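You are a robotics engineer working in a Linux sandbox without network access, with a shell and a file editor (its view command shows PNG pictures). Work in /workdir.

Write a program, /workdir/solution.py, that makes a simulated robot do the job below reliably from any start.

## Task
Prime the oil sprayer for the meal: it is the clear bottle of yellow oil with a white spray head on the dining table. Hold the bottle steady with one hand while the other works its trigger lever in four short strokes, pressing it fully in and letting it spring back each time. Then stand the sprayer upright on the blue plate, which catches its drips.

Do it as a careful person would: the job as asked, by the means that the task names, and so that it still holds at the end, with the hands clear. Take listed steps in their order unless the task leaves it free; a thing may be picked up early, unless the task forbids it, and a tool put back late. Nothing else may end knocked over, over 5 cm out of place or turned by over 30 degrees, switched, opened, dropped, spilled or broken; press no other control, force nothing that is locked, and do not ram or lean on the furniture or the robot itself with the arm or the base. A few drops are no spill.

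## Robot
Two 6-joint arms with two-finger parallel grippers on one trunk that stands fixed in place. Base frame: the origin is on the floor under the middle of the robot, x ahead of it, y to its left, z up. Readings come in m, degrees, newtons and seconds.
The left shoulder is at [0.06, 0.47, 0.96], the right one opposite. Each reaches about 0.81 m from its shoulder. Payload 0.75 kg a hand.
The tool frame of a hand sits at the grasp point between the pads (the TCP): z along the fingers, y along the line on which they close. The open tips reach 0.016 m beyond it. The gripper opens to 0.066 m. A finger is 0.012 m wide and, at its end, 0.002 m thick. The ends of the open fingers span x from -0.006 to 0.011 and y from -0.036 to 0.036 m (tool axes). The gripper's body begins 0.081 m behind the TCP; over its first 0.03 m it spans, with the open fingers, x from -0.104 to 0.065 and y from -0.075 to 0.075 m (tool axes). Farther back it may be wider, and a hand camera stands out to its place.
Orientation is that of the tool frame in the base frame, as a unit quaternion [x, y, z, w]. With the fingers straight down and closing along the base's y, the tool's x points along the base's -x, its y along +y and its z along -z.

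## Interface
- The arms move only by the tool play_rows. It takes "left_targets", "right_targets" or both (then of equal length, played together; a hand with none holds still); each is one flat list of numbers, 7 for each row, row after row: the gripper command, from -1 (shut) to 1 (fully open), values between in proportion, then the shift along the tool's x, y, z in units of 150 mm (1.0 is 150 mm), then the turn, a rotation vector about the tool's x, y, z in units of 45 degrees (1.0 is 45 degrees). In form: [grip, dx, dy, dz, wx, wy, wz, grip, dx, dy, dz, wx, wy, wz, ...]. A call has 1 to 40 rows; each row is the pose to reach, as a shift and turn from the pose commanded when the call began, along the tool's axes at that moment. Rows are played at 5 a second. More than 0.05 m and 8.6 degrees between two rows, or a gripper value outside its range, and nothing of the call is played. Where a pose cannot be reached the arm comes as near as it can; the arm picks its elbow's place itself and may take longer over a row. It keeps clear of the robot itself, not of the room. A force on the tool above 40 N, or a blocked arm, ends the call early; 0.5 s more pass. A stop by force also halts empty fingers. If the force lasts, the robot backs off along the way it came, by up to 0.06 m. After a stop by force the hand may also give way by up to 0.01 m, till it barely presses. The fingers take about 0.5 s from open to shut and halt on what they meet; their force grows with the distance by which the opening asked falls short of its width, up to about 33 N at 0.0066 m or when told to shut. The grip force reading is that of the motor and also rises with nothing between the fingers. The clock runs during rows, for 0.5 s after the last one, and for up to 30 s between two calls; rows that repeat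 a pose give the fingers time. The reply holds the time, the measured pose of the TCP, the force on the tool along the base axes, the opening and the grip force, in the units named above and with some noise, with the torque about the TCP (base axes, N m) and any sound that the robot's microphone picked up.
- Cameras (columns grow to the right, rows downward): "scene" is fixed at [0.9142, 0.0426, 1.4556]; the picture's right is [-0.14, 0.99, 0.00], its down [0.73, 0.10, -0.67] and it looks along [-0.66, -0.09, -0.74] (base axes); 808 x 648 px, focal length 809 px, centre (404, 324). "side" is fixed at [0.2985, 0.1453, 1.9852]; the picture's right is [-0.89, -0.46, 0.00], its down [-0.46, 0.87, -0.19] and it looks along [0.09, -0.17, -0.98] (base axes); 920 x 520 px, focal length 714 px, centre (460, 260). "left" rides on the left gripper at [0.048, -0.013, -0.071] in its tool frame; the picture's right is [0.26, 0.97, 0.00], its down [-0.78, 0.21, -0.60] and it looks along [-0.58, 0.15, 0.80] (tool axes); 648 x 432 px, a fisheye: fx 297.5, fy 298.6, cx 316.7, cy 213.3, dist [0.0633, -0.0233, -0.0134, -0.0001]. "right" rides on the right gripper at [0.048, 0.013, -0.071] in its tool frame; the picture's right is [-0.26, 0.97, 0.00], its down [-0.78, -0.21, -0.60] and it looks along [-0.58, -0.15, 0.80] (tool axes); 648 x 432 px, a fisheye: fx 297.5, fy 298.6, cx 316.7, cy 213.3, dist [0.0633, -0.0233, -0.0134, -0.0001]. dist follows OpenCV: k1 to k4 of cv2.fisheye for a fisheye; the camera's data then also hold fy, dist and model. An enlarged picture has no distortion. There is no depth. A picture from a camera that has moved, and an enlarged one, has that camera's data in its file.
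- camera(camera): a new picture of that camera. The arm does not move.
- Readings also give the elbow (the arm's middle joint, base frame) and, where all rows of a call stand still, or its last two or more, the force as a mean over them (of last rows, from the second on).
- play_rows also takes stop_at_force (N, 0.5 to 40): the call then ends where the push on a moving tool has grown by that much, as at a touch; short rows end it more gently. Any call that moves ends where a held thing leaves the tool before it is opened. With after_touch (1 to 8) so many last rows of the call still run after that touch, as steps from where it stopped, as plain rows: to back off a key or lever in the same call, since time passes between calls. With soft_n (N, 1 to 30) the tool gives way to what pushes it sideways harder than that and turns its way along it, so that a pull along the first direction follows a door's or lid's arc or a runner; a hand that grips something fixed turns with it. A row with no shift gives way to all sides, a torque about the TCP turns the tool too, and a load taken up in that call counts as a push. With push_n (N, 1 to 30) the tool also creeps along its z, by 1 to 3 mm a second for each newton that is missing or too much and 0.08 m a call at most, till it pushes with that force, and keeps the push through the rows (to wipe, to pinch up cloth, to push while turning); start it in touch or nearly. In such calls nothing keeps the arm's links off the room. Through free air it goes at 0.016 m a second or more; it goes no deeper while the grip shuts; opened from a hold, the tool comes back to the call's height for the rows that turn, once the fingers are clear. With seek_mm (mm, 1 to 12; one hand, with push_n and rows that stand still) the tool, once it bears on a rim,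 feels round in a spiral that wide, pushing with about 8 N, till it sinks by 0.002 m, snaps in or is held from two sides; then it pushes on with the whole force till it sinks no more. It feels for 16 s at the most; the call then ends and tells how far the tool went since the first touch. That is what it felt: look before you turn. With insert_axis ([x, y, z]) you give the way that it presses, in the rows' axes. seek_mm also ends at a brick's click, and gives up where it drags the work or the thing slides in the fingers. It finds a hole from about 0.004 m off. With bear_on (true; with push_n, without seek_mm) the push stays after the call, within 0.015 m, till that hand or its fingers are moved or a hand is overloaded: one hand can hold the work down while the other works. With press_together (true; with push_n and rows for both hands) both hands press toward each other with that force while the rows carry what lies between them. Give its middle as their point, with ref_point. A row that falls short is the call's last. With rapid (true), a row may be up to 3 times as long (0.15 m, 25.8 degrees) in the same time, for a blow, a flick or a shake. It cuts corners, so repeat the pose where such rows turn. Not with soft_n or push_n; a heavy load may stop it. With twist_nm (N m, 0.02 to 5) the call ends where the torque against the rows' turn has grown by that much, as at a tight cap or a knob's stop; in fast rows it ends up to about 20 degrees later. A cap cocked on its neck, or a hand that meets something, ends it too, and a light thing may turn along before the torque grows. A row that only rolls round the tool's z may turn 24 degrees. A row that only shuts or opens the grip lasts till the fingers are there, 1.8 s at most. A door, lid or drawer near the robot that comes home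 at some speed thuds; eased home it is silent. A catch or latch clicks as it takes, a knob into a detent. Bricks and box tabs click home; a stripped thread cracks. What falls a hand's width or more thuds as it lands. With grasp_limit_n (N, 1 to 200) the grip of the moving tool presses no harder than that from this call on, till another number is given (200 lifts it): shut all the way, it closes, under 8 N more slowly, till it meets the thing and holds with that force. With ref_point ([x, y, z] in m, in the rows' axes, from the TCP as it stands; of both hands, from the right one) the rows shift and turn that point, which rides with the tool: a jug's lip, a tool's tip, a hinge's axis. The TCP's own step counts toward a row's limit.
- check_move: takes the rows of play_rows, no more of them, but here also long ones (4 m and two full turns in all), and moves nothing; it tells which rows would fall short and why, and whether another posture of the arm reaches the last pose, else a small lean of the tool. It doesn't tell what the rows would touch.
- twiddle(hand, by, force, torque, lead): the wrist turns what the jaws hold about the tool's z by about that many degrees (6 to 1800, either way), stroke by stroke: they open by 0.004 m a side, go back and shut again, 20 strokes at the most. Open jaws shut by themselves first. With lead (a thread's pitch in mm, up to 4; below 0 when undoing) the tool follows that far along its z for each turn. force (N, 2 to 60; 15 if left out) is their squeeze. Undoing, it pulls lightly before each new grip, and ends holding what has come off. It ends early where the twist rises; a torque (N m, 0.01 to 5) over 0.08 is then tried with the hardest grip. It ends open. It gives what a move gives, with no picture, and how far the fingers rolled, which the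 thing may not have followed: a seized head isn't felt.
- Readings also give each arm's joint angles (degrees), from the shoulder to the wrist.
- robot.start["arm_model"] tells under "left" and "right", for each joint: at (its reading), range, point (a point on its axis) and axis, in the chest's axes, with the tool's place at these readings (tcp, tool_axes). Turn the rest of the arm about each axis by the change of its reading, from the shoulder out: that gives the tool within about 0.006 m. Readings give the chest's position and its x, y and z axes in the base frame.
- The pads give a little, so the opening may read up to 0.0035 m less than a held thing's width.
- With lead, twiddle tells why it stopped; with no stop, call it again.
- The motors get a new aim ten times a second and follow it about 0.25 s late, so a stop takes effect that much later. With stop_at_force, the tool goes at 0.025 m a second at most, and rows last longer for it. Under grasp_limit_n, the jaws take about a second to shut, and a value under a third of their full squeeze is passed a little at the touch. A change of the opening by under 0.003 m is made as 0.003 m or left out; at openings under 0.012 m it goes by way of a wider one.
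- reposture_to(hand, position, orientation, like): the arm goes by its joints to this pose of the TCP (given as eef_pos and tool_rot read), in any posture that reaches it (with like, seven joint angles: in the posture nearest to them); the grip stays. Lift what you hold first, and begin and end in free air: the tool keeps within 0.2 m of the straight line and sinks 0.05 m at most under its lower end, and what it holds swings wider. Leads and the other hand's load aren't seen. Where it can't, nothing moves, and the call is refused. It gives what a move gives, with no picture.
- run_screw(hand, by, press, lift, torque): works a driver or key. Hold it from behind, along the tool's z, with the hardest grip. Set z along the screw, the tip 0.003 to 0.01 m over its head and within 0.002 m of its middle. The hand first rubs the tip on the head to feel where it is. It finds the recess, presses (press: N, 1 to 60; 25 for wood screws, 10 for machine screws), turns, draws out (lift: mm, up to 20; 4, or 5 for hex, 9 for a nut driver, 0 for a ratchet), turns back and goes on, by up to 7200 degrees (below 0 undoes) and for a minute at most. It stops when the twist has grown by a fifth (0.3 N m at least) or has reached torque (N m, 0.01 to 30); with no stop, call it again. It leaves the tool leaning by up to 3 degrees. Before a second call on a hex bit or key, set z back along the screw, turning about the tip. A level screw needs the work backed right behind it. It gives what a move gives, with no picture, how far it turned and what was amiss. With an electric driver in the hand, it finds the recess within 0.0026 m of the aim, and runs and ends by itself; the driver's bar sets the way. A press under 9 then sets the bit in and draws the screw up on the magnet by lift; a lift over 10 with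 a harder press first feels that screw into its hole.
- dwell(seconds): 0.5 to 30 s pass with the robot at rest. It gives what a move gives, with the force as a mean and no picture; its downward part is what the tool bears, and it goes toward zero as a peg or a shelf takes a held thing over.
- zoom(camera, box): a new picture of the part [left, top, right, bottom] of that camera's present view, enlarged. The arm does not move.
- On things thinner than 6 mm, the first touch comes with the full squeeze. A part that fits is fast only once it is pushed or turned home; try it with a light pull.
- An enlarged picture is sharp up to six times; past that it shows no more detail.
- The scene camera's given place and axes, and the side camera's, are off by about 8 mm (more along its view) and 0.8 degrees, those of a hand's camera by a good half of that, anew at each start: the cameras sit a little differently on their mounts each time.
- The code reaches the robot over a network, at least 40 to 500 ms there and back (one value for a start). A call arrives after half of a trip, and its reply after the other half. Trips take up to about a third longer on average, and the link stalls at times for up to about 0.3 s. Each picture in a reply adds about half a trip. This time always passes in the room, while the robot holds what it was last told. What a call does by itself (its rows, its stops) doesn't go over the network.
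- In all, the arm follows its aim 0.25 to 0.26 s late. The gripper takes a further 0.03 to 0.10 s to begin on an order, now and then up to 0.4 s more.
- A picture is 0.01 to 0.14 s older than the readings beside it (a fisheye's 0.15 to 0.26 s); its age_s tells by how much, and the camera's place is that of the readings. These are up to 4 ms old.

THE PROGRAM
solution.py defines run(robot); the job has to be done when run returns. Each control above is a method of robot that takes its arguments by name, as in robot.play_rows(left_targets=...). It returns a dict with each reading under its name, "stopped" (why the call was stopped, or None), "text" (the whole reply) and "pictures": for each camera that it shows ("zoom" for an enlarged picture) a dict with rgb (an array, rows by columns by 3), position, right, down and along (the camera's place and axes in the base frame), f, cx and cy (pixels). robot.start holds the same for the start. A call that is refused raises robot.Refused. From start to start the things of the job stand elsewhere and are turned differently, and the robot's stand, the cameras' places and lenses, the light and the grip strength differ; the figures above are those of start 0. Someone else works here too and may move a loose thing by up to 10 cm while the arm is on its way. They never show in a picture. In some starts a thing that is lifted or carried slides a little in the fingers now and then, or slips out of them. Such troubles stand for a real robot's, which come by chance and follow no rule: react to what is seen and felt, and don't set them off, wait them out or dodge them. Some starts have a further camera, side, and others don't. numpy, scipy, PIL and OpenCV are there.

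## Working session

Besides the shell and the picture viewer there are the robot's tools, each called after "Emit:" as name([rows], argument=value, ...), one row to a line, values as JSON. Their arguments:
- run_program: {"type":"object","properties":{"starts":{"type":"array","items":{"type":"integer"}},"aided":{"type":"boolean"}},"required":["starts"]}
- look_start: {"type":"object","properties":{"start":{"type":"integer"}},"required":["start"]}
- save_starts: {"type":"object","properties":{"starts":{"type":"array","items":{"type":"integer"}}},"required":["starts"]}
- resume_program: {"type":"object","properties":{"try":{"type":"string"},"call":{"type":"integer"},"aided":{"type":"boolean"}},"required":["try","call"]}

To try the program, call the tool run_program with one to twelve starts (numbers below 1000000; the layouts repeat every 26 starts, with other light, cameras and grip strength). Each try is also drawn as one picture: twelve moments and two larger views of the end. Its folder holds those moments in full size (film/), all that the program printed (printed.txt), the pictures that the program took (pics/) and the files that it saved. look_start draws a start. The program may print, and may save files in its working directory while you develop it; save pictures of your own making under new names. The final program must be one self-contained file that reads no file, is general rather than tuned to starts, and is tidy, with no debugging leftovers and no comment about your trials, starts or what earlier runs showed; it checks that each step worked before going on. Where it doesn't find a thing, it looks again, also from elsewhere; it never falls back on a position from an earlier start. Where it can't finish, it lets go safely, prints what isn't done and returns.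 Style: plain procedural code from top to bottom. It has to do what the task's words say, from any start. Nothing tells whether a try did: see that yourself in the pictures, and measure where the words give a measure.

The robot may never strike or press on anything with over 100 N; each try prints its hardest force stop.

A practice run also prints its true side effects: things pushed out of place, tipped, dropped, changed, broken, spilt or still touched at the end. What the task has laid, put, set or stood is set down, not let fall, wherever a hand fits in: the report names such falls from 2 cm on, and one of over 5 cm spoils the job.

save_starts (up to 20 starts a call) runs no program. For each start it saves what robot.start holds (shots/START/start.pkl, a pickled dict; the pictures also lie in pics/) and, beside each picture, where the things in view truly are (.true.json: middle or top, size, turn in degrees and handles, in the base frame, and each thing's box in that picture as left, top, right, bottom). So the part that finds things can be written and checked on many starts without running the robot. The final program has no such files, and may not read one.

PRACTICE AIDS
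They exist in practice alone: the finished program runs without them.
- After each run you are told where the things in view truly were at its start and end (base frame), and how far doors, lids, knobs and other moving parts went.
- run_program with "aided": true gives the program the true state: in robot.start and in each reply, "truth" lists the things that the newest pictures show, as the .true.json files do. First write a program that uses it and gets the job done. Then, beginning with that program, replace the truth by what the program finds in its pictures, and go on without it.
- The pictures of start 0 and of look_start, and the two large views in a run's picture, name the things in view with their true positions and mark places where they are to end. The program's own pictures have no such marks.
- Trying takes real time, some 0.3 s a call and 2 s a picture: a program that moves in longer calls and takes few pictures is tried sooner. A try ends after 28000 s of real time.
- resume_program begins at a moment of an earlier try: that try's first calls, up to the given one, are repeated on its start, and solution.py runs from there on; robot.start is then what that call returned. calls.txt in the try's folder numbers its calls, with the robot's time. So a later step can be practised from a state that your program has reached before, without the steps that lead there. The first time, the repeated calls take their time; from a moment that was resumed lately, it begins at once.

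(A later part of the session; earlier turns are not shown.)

```bash
cd /workdir; cat src/00_head.py src/20_motion.py src/30_plan.py
```

```text
from contextlib import suppress
from types import SimpleNamespace

import cv2
import numpy as np
from scipy.ndimage import gaussian_filter1d, map_coordinates, maximum_filter1d
from scipy.spatial.transform import Rotation

UP = np.array([0.0, 0.0, 1.0])
TABLE = 0.75
PLATE_RADIUS = 0.105
PLATE_RIM = 0.02
PLATE_FLOOR = 0.005
PLATE_WELL = 0.035
OBSTACLE_RADIUS = 0.04
OIL_RADIUS, OIL_HEIGHTS = 0.0277, (0.005, 0.095)
NECK_RADIUS, NECK_HEIGHTS = 0.0224, (0.136, 0.171)
HEAD_RADIUS, HEAD_HEIGHTS = 0.0233, (0.176, 0.24)
MIDDLE = np.array([0.0, 0.0, 0.09])
PIVOT = np.array([0.0311, 0.0, 0.22])
TRIGGER_RADIUS = 0.0046
TRIGGER_LENGTH = 0.055
TRIGGER_SLANT = 19.7
TRIGGER_STOP = 19.9
TRIGGER_IN = 18.4
TRIGGER_OUT = 10.0
WEAK_MERIT, FAIR_MERIT, GOOD_MERIT, SURE_MERIT = 1.45, 1.7, 1.9, 2.1
NOZZLE_ANGLES = np.arange(-180, 180, 4)
FINGER = np.array([[-0.0223, 0.0056, -0.04], [-0.0018, 0.0, 0.0178], [0.0079, 0.0, 0.0178],
                   [0.0079, 0.0027, 0.0178], [0.0162, 0.0191, -0.022]])

SIDE = {"left": 1, "right": -1}
OTHER = {"left": "right", "right": "left"}
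SHOULDER = {hand: np.array([0.06, 0.47 * side, 0.96]) for hand, side in SIDE.items()}
MIRROR = {"left": np.array([-1, 1, 1, -1, 1, -1]), "right": np.ones(6)}
UPPER_ARM = np.array([0.06, 0.0, 0.3])
FOREARM = 0.3
HAND = 0.2
SAG = np.array([0.0, -1.3, -0.55, 0.0, 0.0, 0.0])
SLACK = np.array([0.15, 1.05, 0.5, 0.0, 0.0, 0.0])
SLACK_GAIN = 10
GIVE = np.array([0.38, 0.32, 0.3, 0.45, 0.45, 3.0])
WEIGHT = 3.5
ROW_UNITS = np.repeat([0.15, np.radians(45)], 3)

PLATFORM_FRONT = 0.18
GRASP_HEIGHT = 0.112
GRASP_PITCH = 15
WAY_BACK = 0.09
LOOK_PITCH = 30
LOOK_DISTANCE = 0.14
PRESS_POINT = np.array([0.05, 0.0, 0.176])
PRESS_OVERLAP = 0.009
UNBRACED = np.array([0.0, 1.3, 0.63, 0.0, 0.0, 0.0])
LIGHTEST_PUSH = 8
HARDEST_PUSH = 30
PRESS_ROLL = 6
PRESS_PITCH = 8
FINGER_WEDGE = -7.4
EASY_STRETCH, LONGEST_STRETCH = 0.55, 0.58
HOVER = 0.038
LEG = 0.05
DIRECTIONS = np.arange(-150, 151, 5)
REGRASP_COST = 2.5
SNAG_COST = 1.5
EASY_LIFT, HARDEST_LIFT, EASY_LOWERING = 2.06, 2.13, 2.26
CLEARANCE = 0.17
NEAR_LOOKOUT = (70, -12, 81, -12, 103, 52)
LOOKOUTS = [(40, -18, 87, -3, 93, 10), (29, -3, 70, 3, 108, -30), (13, 13, 49, 10, 113, -63)]
HELD_OPENING = 0.058
GLASS_GRIPS, NECK_GRIPS = (0.08, 0.154), (0.144, 0.185)
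GREATEST_SKEW = 16
GREATEST_LEAN = 10
READY_GAP = 0.036
STROKES = 4
ATTEMPTS = 30
FRUITLESS_GRASPS = 8


class Trouble(Exception):
    """A step did not go as planned."""




# ---------------------------------------------------------------- the arms

def aim(direction, pitch):
    """Tool axes for fingers that point along an azimuth, pitch degrees below level, camera underneath."""
    return turn("z", direction) @ turn("y", 90 + pitch)


def forward(hand, joints):
    """Tool pose for the angles of base, shoulder, elbow and the three wrist joints."""
    base, shoulder, elbow, twist, bend, roll = joints
    upper = turn("z", base) @ turn("y", shoulder)
    fore = upper @ turn("y", elbow)
    tool = fore @ turn("ZYZ", [twist, bend, roll])
    return SHOULDER[hand] + upper @ UPPER_ARM + FOREARM * fore[:, 2] + HAND * tool[:, 2], tool


def inverse(hand, tcp, tool):
    """Joint angles for a tool pose, with the elbow up and the wrist bent upward, as work at the table needs."""
    wrist = tcp - HAND * tool[:, 2] - SHOULDER[hand]
    stretch, upper = np.linalg.norm(wrist), np.linalg.norm(UPPER_ARM)
    slope = np.degrees(np.arccos(wrist[2] / stretch))

    def corner(near, far):
        return np.degrees(np.arccos(np.clip((near ** 2 + stretch ** 2 - far ** 2) / (2 * near * stretch), -1, 1)))

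    shoulder = slope - corner(upper, FOREARM) - np.degrees(np.arcsin(UPPER_ARM[0] / upper))
    fore = slope + corner(FOREARM, upper)
    rest = (turn("z", azimuth(wrist)) @ turn("y", fore)).T @ tool
    return np.array([azimuth(wrist), shoulder, fore - shoulder, azimuth(-rest[:, 2]),
                     -np.degrees(np.arccos(np.clip(rest[2, 2], -1, 1))), azimuth(rest[2] * [1, -1, 0])])


def stretch_of(hand, pose):
    return np.linalg.norm(pose[0] - HAND * pose[1][:, 2] - SHOULDER[hand])


def raised(hand, pose):
    """Joint angles that have the wrist as at a pose, but high above everything on the table, with the elbow bent."""
    joints, place = inverse(hand, *pose), pose[0] + CLEARANCE * UP
    place -= max(stretch_of(hand, (place, pose[1])) - EASY_STRETCH, 0) * heading(joints[0])
    return np.append(inverse(hand, place, pose[1])[:3], joints[3:])


def burden(hand, pose):
    """A measure of the weight on the shoulder. Not far above HARDEST_LIFT, it can hold the bottle but not raise it."""
    tcp, wrist = (np.linalg.norm((pose[0] - back * pose[1][:, 2] - SHOULDER[hand])[:2]) for back in (0, HAND))
    return (turn("y", inverse(hand, *pose)[1]) @ UPPER_ARM)[0] + wrist + 2 * tcp


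def call(job, name, **arguments):
    reply = getattr(job.robot, name)(**arguments)
    if "left_eef_pos" in reply:
        job.readings = reply
    return reply


def pose_of(job, hand):
    return (np.array(job.readings[hand + "_eef_pos"]),
            Rotation.from_quat(job.readings[hand + "_tool_rot"]).as_matrix())


def joints_of(job, hand):
    return inverse(hand, *pose_of(job, hand))


def rotation_vector(matrix):
    return Rotation.from_matrix(matrix).as_rotvec()


def pose_error(job, hand, goal):
    """The shift and the turn (rotation vector) that would take a hand to a goal pose."""
    tcp, tool = pose_of(job, hand)
    return np.array([goal[0] - tcp, rotation_vector(goal[1] @ tool.T)])


def push_lead(hand, joints, force, offset=(0, 0, 0)):
    """How far each joint must be led, in degrees, for the tool to exert a force at an offset along its axes."""
    places = [tcp + tool @ offset for tcp, tool in
              (forward(hand, joints + np.degrees(step)) for step in 1e-4 * np.eye(7, 6))]
    return GIVE * ((places[:6] - places[6]) @ force) / 1e-4


def sag(job, hand, joints):
    """The lead with which an arm stays at these joint angles under its own weight and its load."""
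    return SAG + job.trim[hand] + push_lead(hand, joints, WEIGHT * UP * (hand == job.holder))


def travel(job, hand, joints, halvings=2):
    """Swing an arm through free air to the given joint angles, in shorter legs if one is refused."""
    lead = SAG + np.clip(SLACK_GAIN * (joints - joints_of(job, hand)), -SLACK, SLACK)
    tcp, tool = forward(hand, joints + lead)
    try:
        reply = call(job, "reposture_to", hand=hand, position=tcp.tolist(),
                     orientation=Rotation.from_matrix(tool).as_quat().tolist(),
                     like=np.insert(joints * MIRROR[hand], 2, 0).tolist())
    except job.robot.Refused as refusal:
        if not halvings:
            raise Trouble(f"the {hand} arm finds no way: {refusal}") from refusal
        halfway = (np.delete(job.readings[hand + "_joint angles"], 2) * MIRROR[hand] + joints) / 2
        for leg in (halfway, joints):
            travel(job, hand, leg, halvings - 1)
        return
    job.lead[hand], job.trim[hand] = lead, np.zeros(6)
    if reply["stopped"]:
        raise Trouble(f"the {hand} arm was stopped on its way: {reply['stopped']}")


def descend(job, hand, pose):
    """Take a hand from up high to a pose near the table, coming down from straight above."""
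    travel(job, hand, raised(hand, pose))
    job.low[hand] = True
    travel(job, hand, inverse(hand, *pose))


def play(job, aims, **options):
    """Take arms through lists of joint aims, the first of which is the one that they have now."""
    targets = {}
    for hand, (start, *rest) in aims.items():
        origin, axes = forward(hand, start)
        poses = (forward(hand, joints) for joints in rest)
        steps = [np.append((tcp - origin) @ axes, rotation_vector(axes.T @ tool)) for tcp, tool in poses]
        targets[hand + "_targets"] = np.insert(steps / ROW_UNITS, 0, job.grip[hand], 1).ravel().tolist()
    stopped = call(job, "play_rows", **targets, **options)["stopped"]
    for hand in aims:
        joints = joints_of(job, hand)
        balance = sag(job, hand, joints)
        job.lead[hand] = balance + np.clip(aims[hand][-1] - joints - balance, -SLACK, SLACK) * (not stopped)
    return stopped


def drive(job, hand, goal, speed, **options):
    """Play one straight move and return why it was stopped, if it was.

    Friction leaves every joint some slack: each is led by that much the way it has to go, and let go at the end.
    """
    (tcp, tool), (shift, twist) = pose_of(job, hand), pose_error(job, hand, goal)
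    rows = int(np.clip(np.ceil(5 * (np.linalg.norm(shift) + 0.3 * np.linalg.norm(twist)) / speed), 2, 36))
    joints = joints_of(job, hand)
    aims = [joints + job.lead[hand]]
    slack = job.lead[hand] - sag(job, hand, joints)
    for phase in np.linspace(0, 1, rows + 1)[1:]:
        part = phase - 0.1 * np.sin(2 * np.pi * phase)
        before, joints = joints, inverse(hand, tcp + part * shift, spin(part * twist) @ tool)
        slack = np.clip(slack + SLACK_GAIN * (joints - before), -SLACK, SLACK)
        aims.append(joints + sag(job, hand, joints) + slack)
    return play(job, {hand: aims + [aims[-1]] * 3 + [aims[-1] - slack]}, **options)


def settle(job, hand):
    """Aim an arm at where it is, so that it presses on nothing and its joints have no slack taken up."""
    try:
        travel(job, hand, joints_of(job, hand), 0)
    except Trouble:
        drive(job, hand, pose_of(job, hand), 0.02)


def overburdened(job, hand):
    return hand == job.holder and burden(hand, pose_of(job, hand)) > HARDEST_LIFT


def spare_shoulder(job, hand, goal):
    """The goal, turned about the upright if that saves an overburdened shoulder from having to rise."""
    base, shoulder = joints_of(job, hand)[:2]
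    outward = np.sign(wrap(azimuth(goal[1][:, 2]) - base))
    for angle in np.arange(0, 45, 0.5) * overburdened(job, hand):
        eased = goal[0], turn("z", outward * angle) @ goal[1]
        if inverse(hand, *eased)[1] > shoulder:
            return eased
    return goal


def move(job, hand, goal, speed, tolerance):
    """Move in a straight line and correct until the readings show the hand at its goal, or its load slipping.

    What shoulder and elbow fall short by is put down to gravity and kept as a trim for the moves that follow.
    """
    opening = job.readings[hand + "_opening"]
    for _ in range(5):
        goal = spare_shoulder(job, hand, goal)
        if np.linalg.norm(pose_error(job, hand, goal) * [[1], [0.1]], axis=1).max() < tolerance:
            return
        stopped = drive(job, hand, goal, speed)
        if stopped:
            raise Trouble(f"a move of the {hand} hand was stopped: {stopped}")
        if hand == job.holder and abs(job.readings[hand + "_opening"] - opening) > 0.004:
            return
        shortfall = (inverse(hand, *goal) - joints_of(job, hand)) * (SAG != 0)
        job.trim[hand] = np.clip(job.trim[hand] + 0.6 * shortfall, -1.5, 1.5)
    if np.linalg.norm(pose_error(job, hand, goal)[0]) > tolerance + 0.006:
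        raise Trouble(f"the {hand} hand does not get to its goal")


def set_grip(job, hand, grip):
    job.grip[hand] = grip
    call(job, "play_rows", **{hand + "_targets": [grip, 0, 0, 0, 0, 0, 0] * 4})


# ---------------------------------------------------------------- planning

def hold_pose(foot, direction, standoff=0.0):
    """The tool pose for a grasp round the glass from the side, or for a place short of it."""
    return foot + GRASP_HEIGHT * UP - standoff * heading(direction), aim(direction, GRASP_PITCH)


def backed_off(pose, rise):
    """The pose from which a hand takes its first look, before it goes in to a working pose."""
    direction = azimuth(pose[1][:, 2])
    return pose[0] + rise * UP - LOOK_DISTANCE * heading(direction), aim(direction, LOOK_PITCH)


def trigger_tip(sprayer):
    return sprayer["foot"] + sprayer["axes"] @ PRESS_POINT


def press_pose(sprayer, skew, standoff=0.0):
    """The tool pose that has the side of the fingers ready before the trigger, or a place short of it.

    skew is the angle from the holding hand's direction to the nozzle. Whatever it is, the two hands face
    each other, so that the push goes straight onto a holding finger and does not tip the bottle between the pads.
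    """
    side = np.sign(skew)
    axes = sprayer["axes"] @ turn("z", 90 * side - skew)
    return (trigger_tip(sprayer) + axes @ [READY_GAP, side * (PRESS_OVERLAP - standoff), 0],
            axes @ turn("y", PRESS_ROLL) @ aim(side * (90 + FINGER_WEDGE), PRESS_PITCH))


def viewing_pose(hand, sprayer, skew, standoff=0.115):
    """The press pose, moved back and aside so that the hand's camera has the sprayer between the open fingers."""
    place, attitude = press_pose(sprayer, skew, standoff)
    aside = 0.08 * np.sign(skew) - 0.016 * SIDE[hand]
    return place + aside * attitude[:, 1] - 0.02 * UP, attitude


def strain(hand, pose):
    """A cost that grows as an arm nears its limits or a straight wrist, and is infinite beyond them."""
    stretch = stretch_of(hand, pose)
    _, shoulder, _, twist, bend, _ = inverse(hand, *pose)
    excess = np.array([1 - (LONGEST_STRETCH - stretch) / 0.07, (0.3 - stretch) / 0.1, (shoulder - 50) / 13,
                       (abs(twist) - 115) / 35, (-bend - 70) / 30, (bend + 24) / 8])
    return np.inf if excess.max() > 1 else (np.maximum(excess, 0) ** 2).sum()


def hold_cost(scene, hand, foot, direction, standoff=0.0, easy=EASY_LIFT):
    """The cost of holding the bottle at a spot, with room for the hand to come and go by standoff."""
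    trail = foot - np.arange(0.04, 0.13 + standoff, 0.02)[:, None] * heading(direction)
    room = np.linalg.norm((scene.obstacles[:, None] - trail)[..., :2], axis=2).min(initial=1) - OBSTACLE_RADIUS
    if room < 0.03 or trail[-1, 0] < PLATFORM_FRONT + 0.02:
        return np.inf
    pose = hold_pose(foot, direction)
    return max(strain(hand, pose), strain(hand, backed_off(pose, 0.02)) if standoff else 0) \
        + 2 * (max(0.08 - room, 0) / 0.04) ** 2 + (max(burden(hand, pose) - easy, 0) / 0.05) ** 2


def grasp_costs(scene, hand, foot, easy=EASY_LIFT):
    return np.array([hold_cost(scene, hand, foot, direction, 0.1, easy) for direction in DIRECTIONS])


def way_clear(scene, hand, start, end):
    """Whether the held bottle can go straight from one (foot, direction) to another."""
    return all(np.isfinite(hold_cost(scene, hand, start[0] + part * (end[0] - start[0]),
                                     start[1] + part * (end[1] - start[1])))
               for part in np.linspace(0.15, 0.85, 6))


def leverage(foot, direction):
    """The longer of the lever arms that a push in a direction has about the arms' base joints."""
    return max(abs(np.cross(foot - shoulder, heading(direction))[2]) for shoulder in SHOULDER.values())


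def spare_spots(scene):
    """Where the bottle can stand beside the plate: on bare table, or on the way to where it was found."""
    way = (scene.home - scene.plate) * [1, 1, 0]
    spots = [*scene.room, *(scene.plate + away * unit(way) for away in np.arange(0.015, np.linalg.norm(way) + 0.02, 0.03))]
    return [spot for spot in spots if np.linalg.norm(spot - scene.plate) > PLATE_RADIUS + 0.055]


def choose_station(scene, hand, skew):
    """The cheapest (cost, foot, direction) at which one hand holds the bottle for the other to press.

    skew is the angle from the holding hand's direction to the nozzle.
    """
    stations = []
    for foot in (scene.plate, scene.plate + 0.02 * heading(azimuth(SHOULDER[hand] - scene.plate)), *spare_spots(scene)):
        for direction in -SIDE[hand] * np.arange(50, 131, 2.5):
            sprayer = upright(foot + HOVER * UP, direction + skew)
            poses = press_pose(sprayer, skew), backed_off(viewing_pose(OTHER[hand], sprayer, skew, 0), -0.01)
            cost = hold_cost(scene, hand, foot, direction, easy=HARDEST_LIFT) + 5 * np.linalg.norm(foot - scene.plate) \
                + (max(leverage(foot, direction + 90) - 0.44, 0) / 0.04) ** 2 \
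                + max(strain(OTHER[hand], pose) for pose in poses)
            stations.append((cost, foot, direction))
    return min(stations, key=lambda station: station[0])


def choose_placing(scene, hand, direction):
    """The cheapest (cost, foot, direction) with which a hand that points in a direction stands the bottle on the plate."""
    costs = grasp_costs(scene, hand, scene.plate, EASY_LOWERING) + np.abs(DIRECTIONS - direction) / 100
    return costs.min(), scene.plate, DIRECTIONS[costs.argmin()]


def plan_grasp(scene, primed, tried):
    """The next grasp: the one that finishes the job or, failing that, one that stands the bottle handier.

    To be primed, the bottle has to be held with its trigger to one side of the hand.
    What remains to be done is costed for each spot (first axis) and each way the nozzle may point (second axis).
    A grasp costs more if it has the trigger over a finger, and more each time that it has been tried at this spot.
    """
    nozzles, nozzle = np.arange(0, 360, 5), round(scene.nozzle / 5) % 72
    skews = (nozzles[:, None] - DIRECTIONS) // 5 % 72
    snags = SNAG_COST * (np.abs(np.abs(wrap(nozzles[skews])) - 130) < 23)
    spots = [scene.foot, *spare_spots(scene)]
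    costs = {hand: np.array([grasp_costs(scene, hand, spot) for spot in spots]) for hand in SIDE}
    for hand, direction, foot in tried:
        costs[hand][0] += 0.7 * (np.abs(DIRECTIONS - direction) < 12) * (np.linalg.norm(foot - scene.foot) < 0.04)
    remaining = np.full((len(spots), len(nozzles)), np.inf)
    options = []
    for hand in SIDE:
        placing = choose_placing(scene, hand, -90 * SIDE[hand])
        for skew in (90, -90):
            cost, foot, direction = (0, *placing[1:]) if primed else choose_station(scene, hand, skew)
            askew = wrap(nozzles[skews] - skew) * (not primed)
            total = cost + placing[0] + costs[hand][:, None] + snags \
                + np.where(np.abs(askew) > 7, np.inf, (askew / 8) ** 2)
            remaining = np.minimum(remaining, total.min(2))
            options += [(value, hand, grasp, foot, direction, True) for grasp, value in zip(DIRECTIONS, total[0, nozzle])]
    for _ in range(3):
        onward = REGRASP_COST + maximum_filter1d(remaining, 3, mode="wrap")
        leaving = {hand: costs[hand][:, None] + onward[:, (nozzles[:, None] + DIRECTIONS) // 5 % 72] for hand in SIDE}
        for hand in SIDE:
            remaining = np.minimum(remaining, (costs[hand][:, None] + snags + leaving[hand].min((0, 2))[skews]).min(2))
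    for hand in SIDE:
        for spot, ending in zip(spots, leaving[hand]):
            total = (costs[hand][0] + snags[nozzle])[:, None] + ending[skews[nozzle]] \
                + np.abs(DIRECTIONS - DIRECTIONS[:, None]) / 200 + np.linalg.norm(spot - scene.foot)
            options += [(total[i, k], hand, DIRECTIONS[i], spot, DIRECTIONS[k], False) for i, k in np.argwhere(total < np.inf)]
    for cost, hand, grasp, foot, direction, final in sorted(options, key=lambda option: option[0]):
        if cost < np.inf and way_clear(scene, hand, (scene.foot, grasp), (foot, direction)):
            return SimpleNamespace(hand=hand, grasp=grasp, foot=foot, direction=direction, final=final, cost=cost)
    raise Trouble("no hand can take the sprayer where it stands")
```

```bash
cd /workdir; cat src/10_vision.py
```

```text
# ---------------------------------------------------------------- geometry

def unit(v):
    return v / (np.linalg.norm(v, axis=-1, keepdims=True) + 1e-15)


def turn(axis, degrees):
    return Rotation.from_euler(axis, degrees, degrees=True).as_matrix()


def spin(vector):
    return Rotation.from_rotvec(vector).as_matrix()


def wrap(degrees):
    return (degrees + 180) % 360 - 180


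def heading(degrees):
    return np.array([np.cos(np.radians(degrees)), np.sin(np.radians(degrees)), 0.0])


def azimuth(v):
    return np.degrees(np.arctan2(v[1], v[0]))


def on_table(point):
    return np.append(point[:2], TABLE)


def grid(*axes):
    return np.stack(np.meshgrid(*axes, indexing="ij"), -1).reshape(-1, len(axes))


def span(half, step):
    count = round(half / step)
    return np.arange(-count, count + 1) * step


def cylinder(radius, low, high, rounding):
    """Points on an upright cylinder with rounded rims."""
    rings = []
    for a in np.radians([0, 22, 45, 68, 90]):
        r, rise = radius - rounding * (1 - np.cos(a)), rounding * (1 - np.sin(a))
        rings += [(r, low + rise), (r, high - rise)]
    return np.array([r * heading(a) + z * UP for r, z in rings for a in range(0, 360, 10)])


def sprayer_part(name, pressed=0.0):
    """Points on a convex part, in the sprayer's frame: z up from its foot, x along the nozzle."""
    if name == "trigger":
        return PIVOT + ROD @ turn("y", pressed - TRIGGER_SLANT).T
    return PARTS[name]


PARTS = {"oil": cylinder(OIL_RADIUS, *OIL_HEIGHTS, 0.002),
         "neck": cylinder(NECK_RADIUS, *NECK_HEIGHTS, 0.0),
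         "head": cylinder(HEAD_RADIUS, *HEAD_HEIGHTS, 0.005),
         "nozzle": grid([0.020, 0.0366], [-0.0105, 0.0105], [0.225, 0.239])}
CUES = {"oil": "yellow", "neck": "lab", "head": "lab", "nozzle": "lab", "trigger": "lab"}
TABLE_SPOTS = grid(np.arange(0.2, 0.9, 0.006), np.arange(-0.6, 0.55, 0.006), [TABLE])
ROD = cylinder(TRIGGER_RADIUS, -TRIGGER_LENGTH, 0.0, 0.0)[:72]


# ---------------------------------------------------------------- pictures

def colour_gains(rgb):
    """Gains that take out a camera's colour cast, judged by the greys among wood and floor."""
    pixels = rgb[::4, ::4].reshape(-1, 3).astype(float)
    pixels = pixels[(pixels.min(1) > 20) & (pixels.max(1) < 245)]
    warmth = pixels[:, 0] / pixels[:, 2]
    low, high = np.percentile(warmth, [12, 24])
    greys = pixels[(warmth >= low) & (warmth <= high)]
    return np.clip(np.median(greys[:, 1:2] / greys, axis=0) * [0.97, 1, 1.05], 0.7, 1.4)


def make_view(picture, gains):
    """A picture's camera model together with the colour maps that the fits work on."""
    rgb = cv2.GaussianBlur((picture["rgb"] * gains / 255).astype(np.float32), (0, 0), 0.9)
    red, green, blue = cv2.split(rgb)
    yellow = (np.minimum(red, green) - blue - 0.7 * np.abs(0.9 * red - green)) / (red + 0.04)
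    rgb = np.minimum(rgb, 1)
    lab = cv2.cvtColor(rgb, cv2.COLOR_RGB2Lab)
    lightness, redness, warmth = cv2.split(lab)
    chroma, hue = cv2.cartToPolar(redness, warmth, angleInDegrees=True)
    return {"eye": np.array(picture["position"], float),
            "axes": np.array([picture["right"], picture["down"], picture["along"]], float),
            "focal": np.array([picture["f"], picture.get("fy", picture["f"])]),
            "centre": np.array([picture["cx"], picture["cy"]]),
            "dist": picture["dist"] if picture.get("model") == "fisheye" else None,
            "size": np.array(rgb.shape[1::-1]),
            "rgb": rgb,
            "lab": lab,
            "wood": 1.0 * (chroma > 10) * (hue > 40) * (hue < 74),
            "yellow": np.clip((yellow - 0.03) / 0.35, 0, 1),
            "deep yellow": np.clip((yellow - 0.28) / 0.15, 0, 1),
            "blue": np.clip(((blue - green) / (blue + 0.04) - 0.14) / 0.1, 0, 1),
            "teal": np.clip(-redness - 1.9, 0, 1) * (warmth < -3) * (warmth > -22) * (lightness < 72),
            "screens": []}


def project(view, points):
    local = (points - view["eye"]) @ view["axes"].T
    if view["dist"] is None:
        flat = local[..., :2] / np.maximum(local[..., 2:], 1e-3)
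    else:
        radius = np.linalg.norm(local[..., :2], axis=-1, keepdims=True) + 1e-12
        angle = np.minimum(np.arctan2(radius, local[..., 2:]), 1.3)
        bent = angle * np.polyval([*view["dist"][::-1], 1], angle ** 2)
        flat = local[..., :2] / radius * bent
    return view["centre"] + view["focal"] * flat


def read(image, pixels):
    """Bilinear samples of an image at an array of pixels."""
    at = [pixels[..., 1], pixels[..., 0]]
    if image.ndim == 2:
        return map_coordinates(image, at, order=1, mode="nearest")
    return np.stack([read(image[..., c], pixels) for c in range(3)], -1)


def in_sight(view, points, border=3):
    """Which points lie inside the picture and not behind the hand's own fingers."""
    pixels = project(view, points)
    seen = ((pixels > border) & (pixels < view["size"] - 1 - border)).all(-1)
    if view["dist"] is not None:
        seen &= np.linalg.norm(pixels - view["centre"], axis=-1) < 305
    rays = unit(points - view["eye"])
    for normals in view["screens"]:
        seen &= (rays @ normals.T > 0.012).any(-1)
    return seen


def edge_profiles(view, points, outward, reach, cue):
    """Edge strength (0 to 1) at each whole pixel along the outward normals of outline points."""
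    pixels = project(view, points)
    normals = unit(project(view, points + 1e-4 * outward) - pixels)
    line = pixels[:, None] + np.arange(-reach - 1, reach + 2)[:, None] * normals[:, None]
    sideways = normals[:, None, ::-1] * [1.5, -1.5]
    values = sum(read(view[cue], line + k * sideways) for k in (-1, 0, 1)) / 3
    drop = values[:, :-2] - values[:, 2:]
    if cue == "yellow":
        strength = np.maximum(drop, 0) / 0.15 * np.clip(2 - 2 * values[:, 2:], 0, 1)
    else:
        strength = np.linalg.norm(drop, axis=-1) / 4.0
    return pixels, normals, strength ** 2 / (1 + strength ** 2), strength


def match_scores(view, points, outward, cue, moved, blur):
    """Summed edge strength for several displaced copies (first axis of moved) of an outline."""
    pixels = project(view, points)
    normals = unit(project(view, points + 1e-4 * outward) - pixels)
    offsets = np.round(((project(view, moved) - pixels) * normals).sum(-1)).astype(int)
    reach = min(np.abs(offsets).max(), 200) + 3
    edges = gaussian_filter1d(edge_profiles(view, points, outward, reach, cue)[2], blur, axis=1)
    found = edges[np.arange(len(points)), np.clip(offsets + reach, 0, 2 * reach)]
    return (found * in_sight(view, moved)).sum(-1)


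def snap(view, outlines, place, values, mean, spread, widths):
    """Adjust values so that the placed outlines lie on the picture's edges.

    outlines(values) lists (name, cue, points, outward) and place(name, points, values) carries
    them into the view's frame; mean and spread hold the values where the picture says little.
    """
    values, spread = np.array(values, float), np.array(spread, float)
    for width in widths:
        targets = []
        for name, cue, points, outward in outlines(values):
            here = place(name, points, values)
            reach = int(2 * width) + 2
            pixels, normals, edges, raw = edge_profiles(
                view, here, place(name, points + outward, values) - here, reach, cue)
            near = np.exp(-0.5 * (np.arange(-reach, reach + 1) / width) ** 2)
            peaks = np.zeros_like(edges)
            peaks[:, 1:-1] = (raw[:, 1:-1] >= raw[:, 2:]) & (raw[:, 1:-1] > raw[:, :-2])
            best = np.clip((peaks * edges * near).argmax(1), 1, 2 * reach - 1)
            rows = np.arange(len(best))
            before, top, after = raw[rows, best - 1], raw[rows, best], raw[rows, best + 1]
            fine = np.clip((after - before) / np.maximum(2 * (2 * top - before - after), 1e-6), -.5, .5)
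            targets.append((name, points, pixels + (best - reach + fine)[:, None] * normals, normals,
                            (peaks * edges)[rows, best] * in_sight(view, here)))
        if not targets:
            return values, {}

        def misses(v):
            return [((project(view, place(name, points, v)) - goal) * normals).sum(-1)
                    for name, points, goal, normals, _ in targets]

        strength = np.concatenate([target[4] for target in targets])
        miss = np.concatenate(misses(values))
        slope = np.stack([(np.concatenate(misses(values + 1e-3 * step)) - miss) * 1e3
                          for step in np.diag(spread)], 1)
        change = np.zeros(len(values))
        for softness in (width, width / 2, width / 3):
            weight = strength / (1 + ((miss + slope @ change) / softness) ** 2) / 4
            change = np.linalg.solve(slope.T @ (slope * weight[:, None]) + np.eye(len(values)),
                                     (mean - values) / spread - slope.T @ (weight * miss))
        values = values + change * spread
    return values, {target[0]: float(np.mean(target[4] * (np.abs(miss) < 1.5)))
                    for target, miss in zip(targets, misses(values))}


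# ---------------------------------------------------------------- the hand cameras

def finger_edges(opening, eye):
    """For each finger, the three edges that outline it to the hand camera, with outward normals."""
    fingers = []
    for side in (-1, 1):
        corners = (FINGER + [0, opening / 2, 0]) * [1, side, 1]
        edges = []
        for a, b in ((corners[0], corners[1]), (corners[1], corners[2]), (corners[3], corners[4])):
            normal = unit(np.cross(a - eye, b - eye))
            edges.append((a, b, normal * np.sign(normal @ (eye - corners.mean(0)))))
        fingers.append(edges)
    return fingers


def calibrate_mount(view, tcp, tool, opening):
    """Where a hand camera truly sits in its tool frame, from the outline of the open fingers."""
    eye, axes = (view["eye"] - tcp) @ tool, view["axes"] @ tool
    view = dict(view, eye=eye, axes=axes)
    edges = sum(finger_edges(opening, eye), [])
    along = [np.linspace(0.1, 0.9, 4 + int(300 * np.linalg.norm(b - a))) for a, b, _ in edges]
    points = np.array([a + t * (b - a) for (a, b, _), ts in zip(edges, along) for t in ts])
    outward = np.array([normal for (_, _, normal), ts in zip(edges, along) for _ in ts])
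    shifts = grid(*[span(0.012, 0.0012)] * 3)
    scores = match_scores(view, points, outward, "lab", points + shifts[:, None], 1.5)
    values, quality = snap(view, lambda v: [("fingers", "lab", points, outward)],
                           lambda _, p, v: eye + (p - eye) @ spin(v[3:]).T + v[:3],
                           [*shifts[scores.argmax()], 0, 0, 0], np.zeros(6),
                           [0.004] * 3 + [0.006] * 3, [4, 3, 2, 2])
    twist = spin(values[3:])
    return {"eye": eye - values[:3] @ twist, "axes": axes @ twist, "quality": quality["fingers"]}


def mounted(view, mount, tcp, tool, opening):
    """A hand camera's view, placed by its calibrated mount in the frame of that arm's readings."""
    screens = [np.array([tool @ normal for _, _, normal in edges])
               for edges in finger_edges(opening, mount["eye"])]
    return dict(view, eye=tcp + tool @ mount["eye"], axes=mount["axes"] @ tool.T, screens=screens)


# ---------------------------------------------------------------- finding the sprayer

def outline(cloud, eye, count):
    """Evenly spaced points on the outline of a convex cloud seen from eye, with outward normals."""
    rays = cloud - eye
    forward = unit(rays.mean(0))
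    across = np.linalg.svd(forward[None])[2][1:]
    flat = rays @ across.T / (rays @ forward)[:, None]
    hull = cv2.convexHull(flat.astype(np.float32) * 1000, returnPoints=False).ravel()
    hull = np.append(hull, hull[0])
    arc = np.append(0, np.cumsum(np.linalg.norm(np.diff(flat[hull], axis=0), axis=1)))
    at = (np.arange(count) + 0.5) / count * arc[-1]
    points = np.stack([np.interp(at, arc, cloud[hull, k]) for k in range(3)], 1)
    normals = unit(np.cross(np.diff(cloud[hull], axis=0)[np.searchsorted(arc, at) - 1], points - eye))
    return points, normals * np.sign(normals @ -forward)[:, None]


def part_outline(name, eye, pressed=0.0):
    """The outline of a part that the head leaves visible, all in the sprayer's frame."""
    count = {"oil": 90, "neck": 70, "head": 70, "nozzle": 20, "trigger": 44}[name]
    points, outward = outline(sprayer_part(name, pressed), eye, count)
    if name in ("neck", "head"):
        return points, outward
    path = points[:, None] + unit(eye - points)[:, None] * np.arange(0, 0.2, 0.004)[:, None]
    covered = (np.hypot(path[..., 0], path[..., 1]) < HEAD_RADIUS + 0.001) \
        & (path[..., 2] > 0.135) & (path[..., 2] < 0.239)
    free = ~covered.any(1)
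    return points[free], outward[free]


def placed_outline(view, pose, name):
    points, outward = part_outline(name, (view["eye"] - pose["foot"]) @ pose["axes"], pose["pressed"])
    return pose["foot"] + points @ pose["axes"].T, outward @ pose["axes"].T


def upright(foot, nozzle=0.0):
    return {"foot": np.array(foot, float), "axes": turn("z", nozzle), "pressed": 0.0}


def refine_sprayer(view, pose, names, spread, widths):
    """Snap the named parts to the picture. spread: position (m), lean, nozzle, trigger (degrees)."""
    def posed(v):
        axes = pose["axes"] @ spin([v[3], v[4], 0]) @ turn("z", v[5])
        return dict(pose, foot=pose["foot"] + (pose["axes"] - axes) @ MIDDLE + v[:3], axes=axes,
                    pressed=pose["pressed"] + v[6])

    def outlines(v):
        now = posed(v)
        found = []
        for name in names:
            points, outward = part_outline(name, (view["eye"] - now["foot"]) @ now["axes"], now["pressed"])
            seen = in_sight(view, now["foot"] + points @ now["axes"].T)
            points, outward = points[seen], outward[seen]
            if name == "trigger":
                back = turn("y", now["pressed"])
                points, outward = PIVOT + (points - PIVOT) @ back, outward @ back
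            if len(points) > 3:
                found.append((name, CUES[name], points, outward))
        return found

    def place(name, points, v):
        now = posed(v)
        if name == "trigger":
            points = PIVOT + (points - PIVOT) @ turn("y", now["pressed"]).T
        return now["foot"] + points @ now["axes"].T

    position, lean, nozzle, trigger = spread
    values, quality = snap(view, outlines, place, np.zeros(7), np.zeros(7),
                           [position] * 3 + [np.radians(lean)] * 2 + [nozzle, trigger], widths)
    return dict(posed(values), quality=quality)


def silhouettes(view, feet, axes, radius, low, high):
    """For many poses of a cylinder at once: pixels on its outline, their outward normals and which are in sight."""
    height = ((view["eye"] - feet) * axes).sum(1, keepdims=True)
    radial = view["eye"] - feet - height * axes
    graze = np.arccos(np.minimum(radius / np.linalg.norm(radial, axis=1, keepdims=True), 1))
    part, level = np.linspace(0, 1, 7)[:-1], np.zeros(6)
    angles = np.hstack([graze + level, graze + part * (2 * np.pi * (height > high) - 2 * graze),
                        level - graze, part * (2 * graze - 2 * np.pi * (height < low)) - graze])[..., None]
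    heights = low + (high - low) * np.hstack([part, level + 1, 1 - part, level])[:, None]
    toward = unit(radial)[:, None]
    corners = feet[:, None] + heights * axes[:, None] \
        + radius * (np.cos(angles) * toward + np.sin(angles) * np.cross(axes[:, None], toward))
    pixels = project(view, corners)
    sides = np.roll(pixels, -1, 1) - pixels
    return pixels + sides / 2, unit(sides[..., ::-1] * [-1, 1]), in_sight(view, (corners + np.roll(corners, -1, 1)) / 2)


def oriented_edges(view):
    """Maps of edge strength, one for each of eight directions across the edge. Clutter scores near zero."""
    if "edges" not in view:
        dx, dy = (cv2.Sobel(view["lab"], cv2.CV_32F, *order) / 16 for order in ((1, 0), (0, 1)))
        power = np.array([((dx * np.cos(a) + dy * np.sin(a)) ** 2).sum(-1) for a in np.arange(8) * np.pi / 8], np.float32)
        power = power / (1 + power) * (power / (power.max(0) + 1e-6)) ** 4
        view["edges"] = power - 0.7 * power.mean(0)
    return view["edges"]


def pose_scores(view, feet, axes, blur, lower):
    """How well many poses of the head and a lower part, the oil or the neck, agree with a blurred picture.

    Outlines should lie along edges. The oil's has yellow inside it only, and the glass below the neck has none.
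    """
    def at(pixels):
        return tuple(np.clip(np.round(pixels).astype(int), 0, view["size"] - 1).T[::-1].swapaxes(1, 2))

    def mean(values, seen):
        return (values * seen).sum(1) / (seen.sum(1) + 4)

    def edge_score(pixels, normals, seen):
        direction = np.round(np.arctan2(normals[..., 1], normals[..., 0]) * 8 / np.pi).astype(int) % 8
        return mean(edges[(direction, *at(pixels))], seen)

    edges = np.tanh(np.array([cv2.GaussianBlur(edge, (0, 0), blur) for edge in oriented_edges(view)]) * blur)
    head = edge_score(*silhouettes(view, feet, axes, HEAD_RADIUS, *HEAD_HEIGHTS))
    yellow = cv2.GaussianBlur(view["yellow"], (0, 0), blur / 2)
    if lower == "neck":
        clear = feet[:, None] + np.array([[0.12], [0.128]]) * axes[:, None]
        stain = (yellow[at(project(view, clear))] * in_sight(view, clear)).mean(1)
        return head + edge_score(*silhouettes(view, feet, axes, NECK_RADIUS, *NECK_HEIGHTS)) - 0.6 * stain
    pixels, normals, seen = silhouettes(view, feet, axes, OIL_RADIUS, *OIL_HEIGHTS)
    inside, outside = (yellow[at(pixels + side * (1 + blur) * normals)] for side in (-1, 1))
    return head + mean(1.3 * inside - outside, seen) + 0.6 * edge_score(pixels, normals, seen)


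def merit(pose):
    return sum(pose["quality"].values())


def fit_sprayer(view, pose, reach, lean, lower="oil"):
    """The bottle's axis in one picture, from a pose that may be off by reach (one for each of its axes, or for all) and lean.

    A swarm of poses is thinned out and resampled ever more finely; its best members are snapped to the edges.
    """
    random = np.random.default_rng(0)
    middle = pose["foot"] + GRASP_HEIGHT * pose["axes"][:, 2]
    ranges = np.append(np.broadcast_to(reach, 3), np.radians([lean, lean]))
    pixel = np.linalg.norm(middle - view["eye"]) / view["focal"][0]
    swarm = random.uniform(-1, 1, (5000, 5))
    for spread in (0.16, 0.11, 0.07, 0.045, 0.03, 0.02):
        leans = spin((swarm * ranges)[:, 3:] @ pose["axes"].T[:2])
        axes = leans @ pose["axes"][:, 2]
        feet = middle + (swarm * ranges)[:, :3] @ pose["axes"].T - GRASP_HEIGHT * axes
        blur = np.clip(0.8 * spread * np.max(reach) / pixel, 1.5, 12)
        order = np.argsort(0.02 * (swarm ** 2).sum(1) - pose_scores(view, feet, axes, blur, lower))
        swarm = np.repeat(swarm[order[:120]], 12, 0) + random.normal(0, spread, (1440, 5)) * [1, 1, 1, 1.5, 1.5]
    starts = [pose] + [dict(pose, foot=feet[k], axes=leans[k] @ pose["axes"]) for k in order[[0, 15]]]
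    fits = [refine_sprayer(view, start, [lower, "head"], (0.01, min(lean / 2, 4), 1, 1), [4, 3, 2, 2]) for start in starts]
    for fit in fits:
        fit["quality"]["match"] = pose_scores(view, fit["foot"][None], fit["axes"].T[2:], 2.0, lower)[0]
    return max(fits, key=lambda fit: merit(fit) + 0.1 * (fit is fits[0]))


def nozzle_scores(view, pose):
    """How well the picture supports each of NOZZLE_ANGLES as the nozzle's azimuth."""
    face = pose["foot"] + np.linspace(0.18, 0.23, 8)[:, None] * pose["axes"][:, 2]
    white = np.median(read(view["lab"], project(view, face)), axis=0)
    blur = max(1.0, 0.001 * view["focal"][0] / np.linalg.norm(face[0] - view["eye"]))
    reach = int(3 * blur)
    near = np.exp(-0.5 * (np.arange(-reach, reach + 1) / (1.5 * blur)) ** 2)
    scores = np.zeros(len(NOZZLE_ANGLES))
    for k, angle in enumerate(NOZZLE_ANGLES):
        for name in ("nozzle", "trigger"):
            points, outward = placed_outline(view, pointed(pose, angle), name)
            seen = in_sight(view, points)
            points, outward = points[seen], outward[seen]
            if len(points):
                edges = (edge_profiles(view, points, outward, reach, "lab")[2] * near).max(1)
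                colour = read(view["lab"], project(view, points - 0.003 * outward)) - white
                alike = np.exp(-0.5 * ((colour / [25, 8, 10]) ** 2).sum(1))
                scores[k] += (edges * alike - 0.3).sum()
    return scores


def nozzle_guess(angle, weight):
    """Scores for NOZZLE_ANGLES that stand for what is known of the nozzle's azimuth beforehand."""
    return weight * np.exp(-0.5 * (wrap(NOZZLE_ANGLES - angle) / 12) ** 2)


def pointed(pose, angle):
    """The pose, turned about the bottle's axis to have its nozzle at an azimuth."""
    return dict(pose, axes=pose["axes"] @ turn("z", angle - azimuth(pose["axes"][:, 0])))


def support(view, pose, name):
    """How closely the picture's edges follow the outline of a part."""
    points, outward = placed_outline(view, pose, name)
    edges = edge_profiles(view, points, outward, 2, "lab")[2]
    return (edges @ [0.1, 0.25, 0.3, 0.25, 0.1] - 0.3) @ in_sight(view, points)


def fit_trigger(view, pose):
    """A closely seen sprayer's pose, now also with how far its trigger is pressed."""
    pose = refine_sprayer(view, pose, ["oil", "neck"], (0.003, 2, 1, 0.01), [6, 4, 3, 2])
    trials = []
    for lean, twist in grid(span(3, 1.5), span(6, 2)):
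        axes = pose["axes"] @ turn("YZ", [lean, twist])
        turned = dict(pose, axes=axes, foot=pose["foot"] + (pose["axes"] - axes) @ MIDDLE)
        body = (support(view, turned, "neck") + support(view, turned, "head")) / 4
        trials.append((body + support(view, turned, "nozzle") - 0.02 * twist ** 2, turned))
    trials = [(score, dict(turned, pressed=angle)) for score, turned in trials for angle in range(-3, 24)]
    pose = max(trials, key=lambda trial: trial[0] + support(view, trial[1], "trigger"))[1]
    return refine_sprayer(view, pose, list(CUES), (0.001, 0.5, 2, 2), [2, 2, 2])


def convincing(pose):
    """Whether a fit is good enough to stand for the sprayer without any earlier sighting."""
    return merit(pose) > SURE_MERIT and pose["quality"].get("oil", 0) > 0.35


def credit(pose):
    """How much a fit found by a search counts. One that leans far may be of a yellow mug before something white."""
    return max(merit(pose) - 3 * np.linalg.norm(pose["axes"][:2, 2]) - 1.2, 0.1)


def share(view, image, spots, sideways, heights, nearer=0.0):
    """For each spot on the table, the mean of an image over a panel that stands there facing the camera."""
    across = unit(np.cross(UP, spots - view["eye"]))
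    panel = grid(sideways, heights)
    points = (spots + nearer * np.cross(UP, across))[:, None] + panel[:, :1] * across[:, None] + panel[:, 1:] * UP
    seen = in_sight(view, points)
    return (read(image, project(view, points)) * seen).sum(1) / np.maximum(seen.sum(1), len(panel) / 2)


def search_sprayer(view, level, lean):
    """The best fit among the spots on a level that look like yellow oil under a white head, or None."""
    oil, lab = view["deep yellow"], view["lab"]
    tint = np.hypot(lab[..., 1], lab[..., 2]) / (lab[..., 0] + 1)
    white = np.clip((lab[..., 0] - 35) / 25, 0, 1) * np.clip((0.42 - tint) / 0.15, 0, 1)
    spots = TABLE_SPOTS + (level - TABLE) * UP
    spots = spots[share(view, oil, spots, [0], [0.02, 0.07]) > 0.3]
    body = share(view, oil, spots, [-0.02, 0, 0.02], [0.01, 0.04, 0.07, 0.09])
    beside = share(view, oil, spots, [-0.035, 0.035], [0.02, 0.05, 0.08]) \
        + 0.5 * share(view, oil, spots, [-0.015, 0.015], [0.135, 0.15])
    head = share(view, white, spots, [-0.015, 0, 0.015], [0.18, 0.205, 0.23])
    scores = (body - 0.8 * beside) * (0.3 + 0.7 * head)
    fits = []
    while len(fits) < 4 and scores.max(initial=0) > 0.3:
        spot = spots[scores.argmax()]
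        fits.append(fit_sprayer(view, upright(spot), 0.025, lean))
        scores[np.linalg.norm(spots - spot, axis=1) < 0.05] = 0
    fits = [fit for fit in fits if convincing(fit) and abs(fit["foot"][2] - level) < 0.06]
    return max(fits, key=credit, default=None)


# ---------------------------------------------------------------- finding the plate, the obstacles and bare table

def search_plate(view):
    """The middle of the blue plate, at the table's height, or None if too little of it shows to tell.

    It is the disc that covers most blue and least wood; what hides it or shines on it counts for nothing.
    """
    step = 0.003
    ahead, across = np.arange(0.15, 0.95, step), span(PLATE_RADIUS, step)
    spots = grid(ahead, span(0.6, step), [TABLE + PLATE_RIM])
    evidence = read(view["blue"] - view["wood"], project(view, spots)) * in_sight(view, spots)
    disc = np.hypot(across, across[:, None]) < PLATE_RADIUS
    scores = cv2.filter2D(evidence.reshape(len(ahead), -1), -1, disc / disc.sum(), borderType=cv2.BORDER_CONSTANT)
    best = spots[scores.ravel() > scores.max() - 0.012]
    return on_table(best.mean(0)) if scores.max() > 0.25 and np.ptp(best, axis=0).max() < 0.03 else None


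def search_obstacles(view, foot, plate):
    """Spots where a mug, a jug or the like, as wide as OBSTACLE_RADIUS, seems to stand."""
    spots = TABLE_SPOTS[(np.linalg.norm(TABLE_SPOTS - foot, axis=1) > 0.095)
                        & (np.linalg.norm(TABLE_SPOTS - plate, axis=1) > PLATE_RADIUS + 0.015)][::2]
    glaze = np.maximum(view["deep yellow"], view["teal"])
    return spots[share(view, glaze, spots, [-0.022, 0, 0.022], [0.02, 0.045, 0.07], 0.033) > 0.8]


def search_room(views, foot, plate):
    """Spots near the plate that have nothing but it, the sprayer and the table's reddish wood all round them.

    The table's legs are of that wood too, so no spot lies much nearer to the robot than those two things.
    """
    spots = plate + grid(span(0.25, 0.025), span(0.25, 0.025), [0])
    spots = spots[(np.linalg.norm(spots - plate, axis=1) < 0.26) & (spots[:, 0] > min(foot[0], plate[0]) - 0.03)]
    points = spots[:, None] + [r * heading(a) for r in (0.04, 0.08) for a in range(0, 360, 15)]
    bare = np.any([(read(view["wood"], project(view, points)) > 0.5) & in_sight(view, points) for view in views], axis=0)
    bare |= (np.linalg.norm(points - foot, axis=2) < 0.05) | (np.linalg.norm(points - plate, axis=2) < PLATE_RADIUS + 0.02)
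    return spots[bare.mean(1) > 0.96]
```

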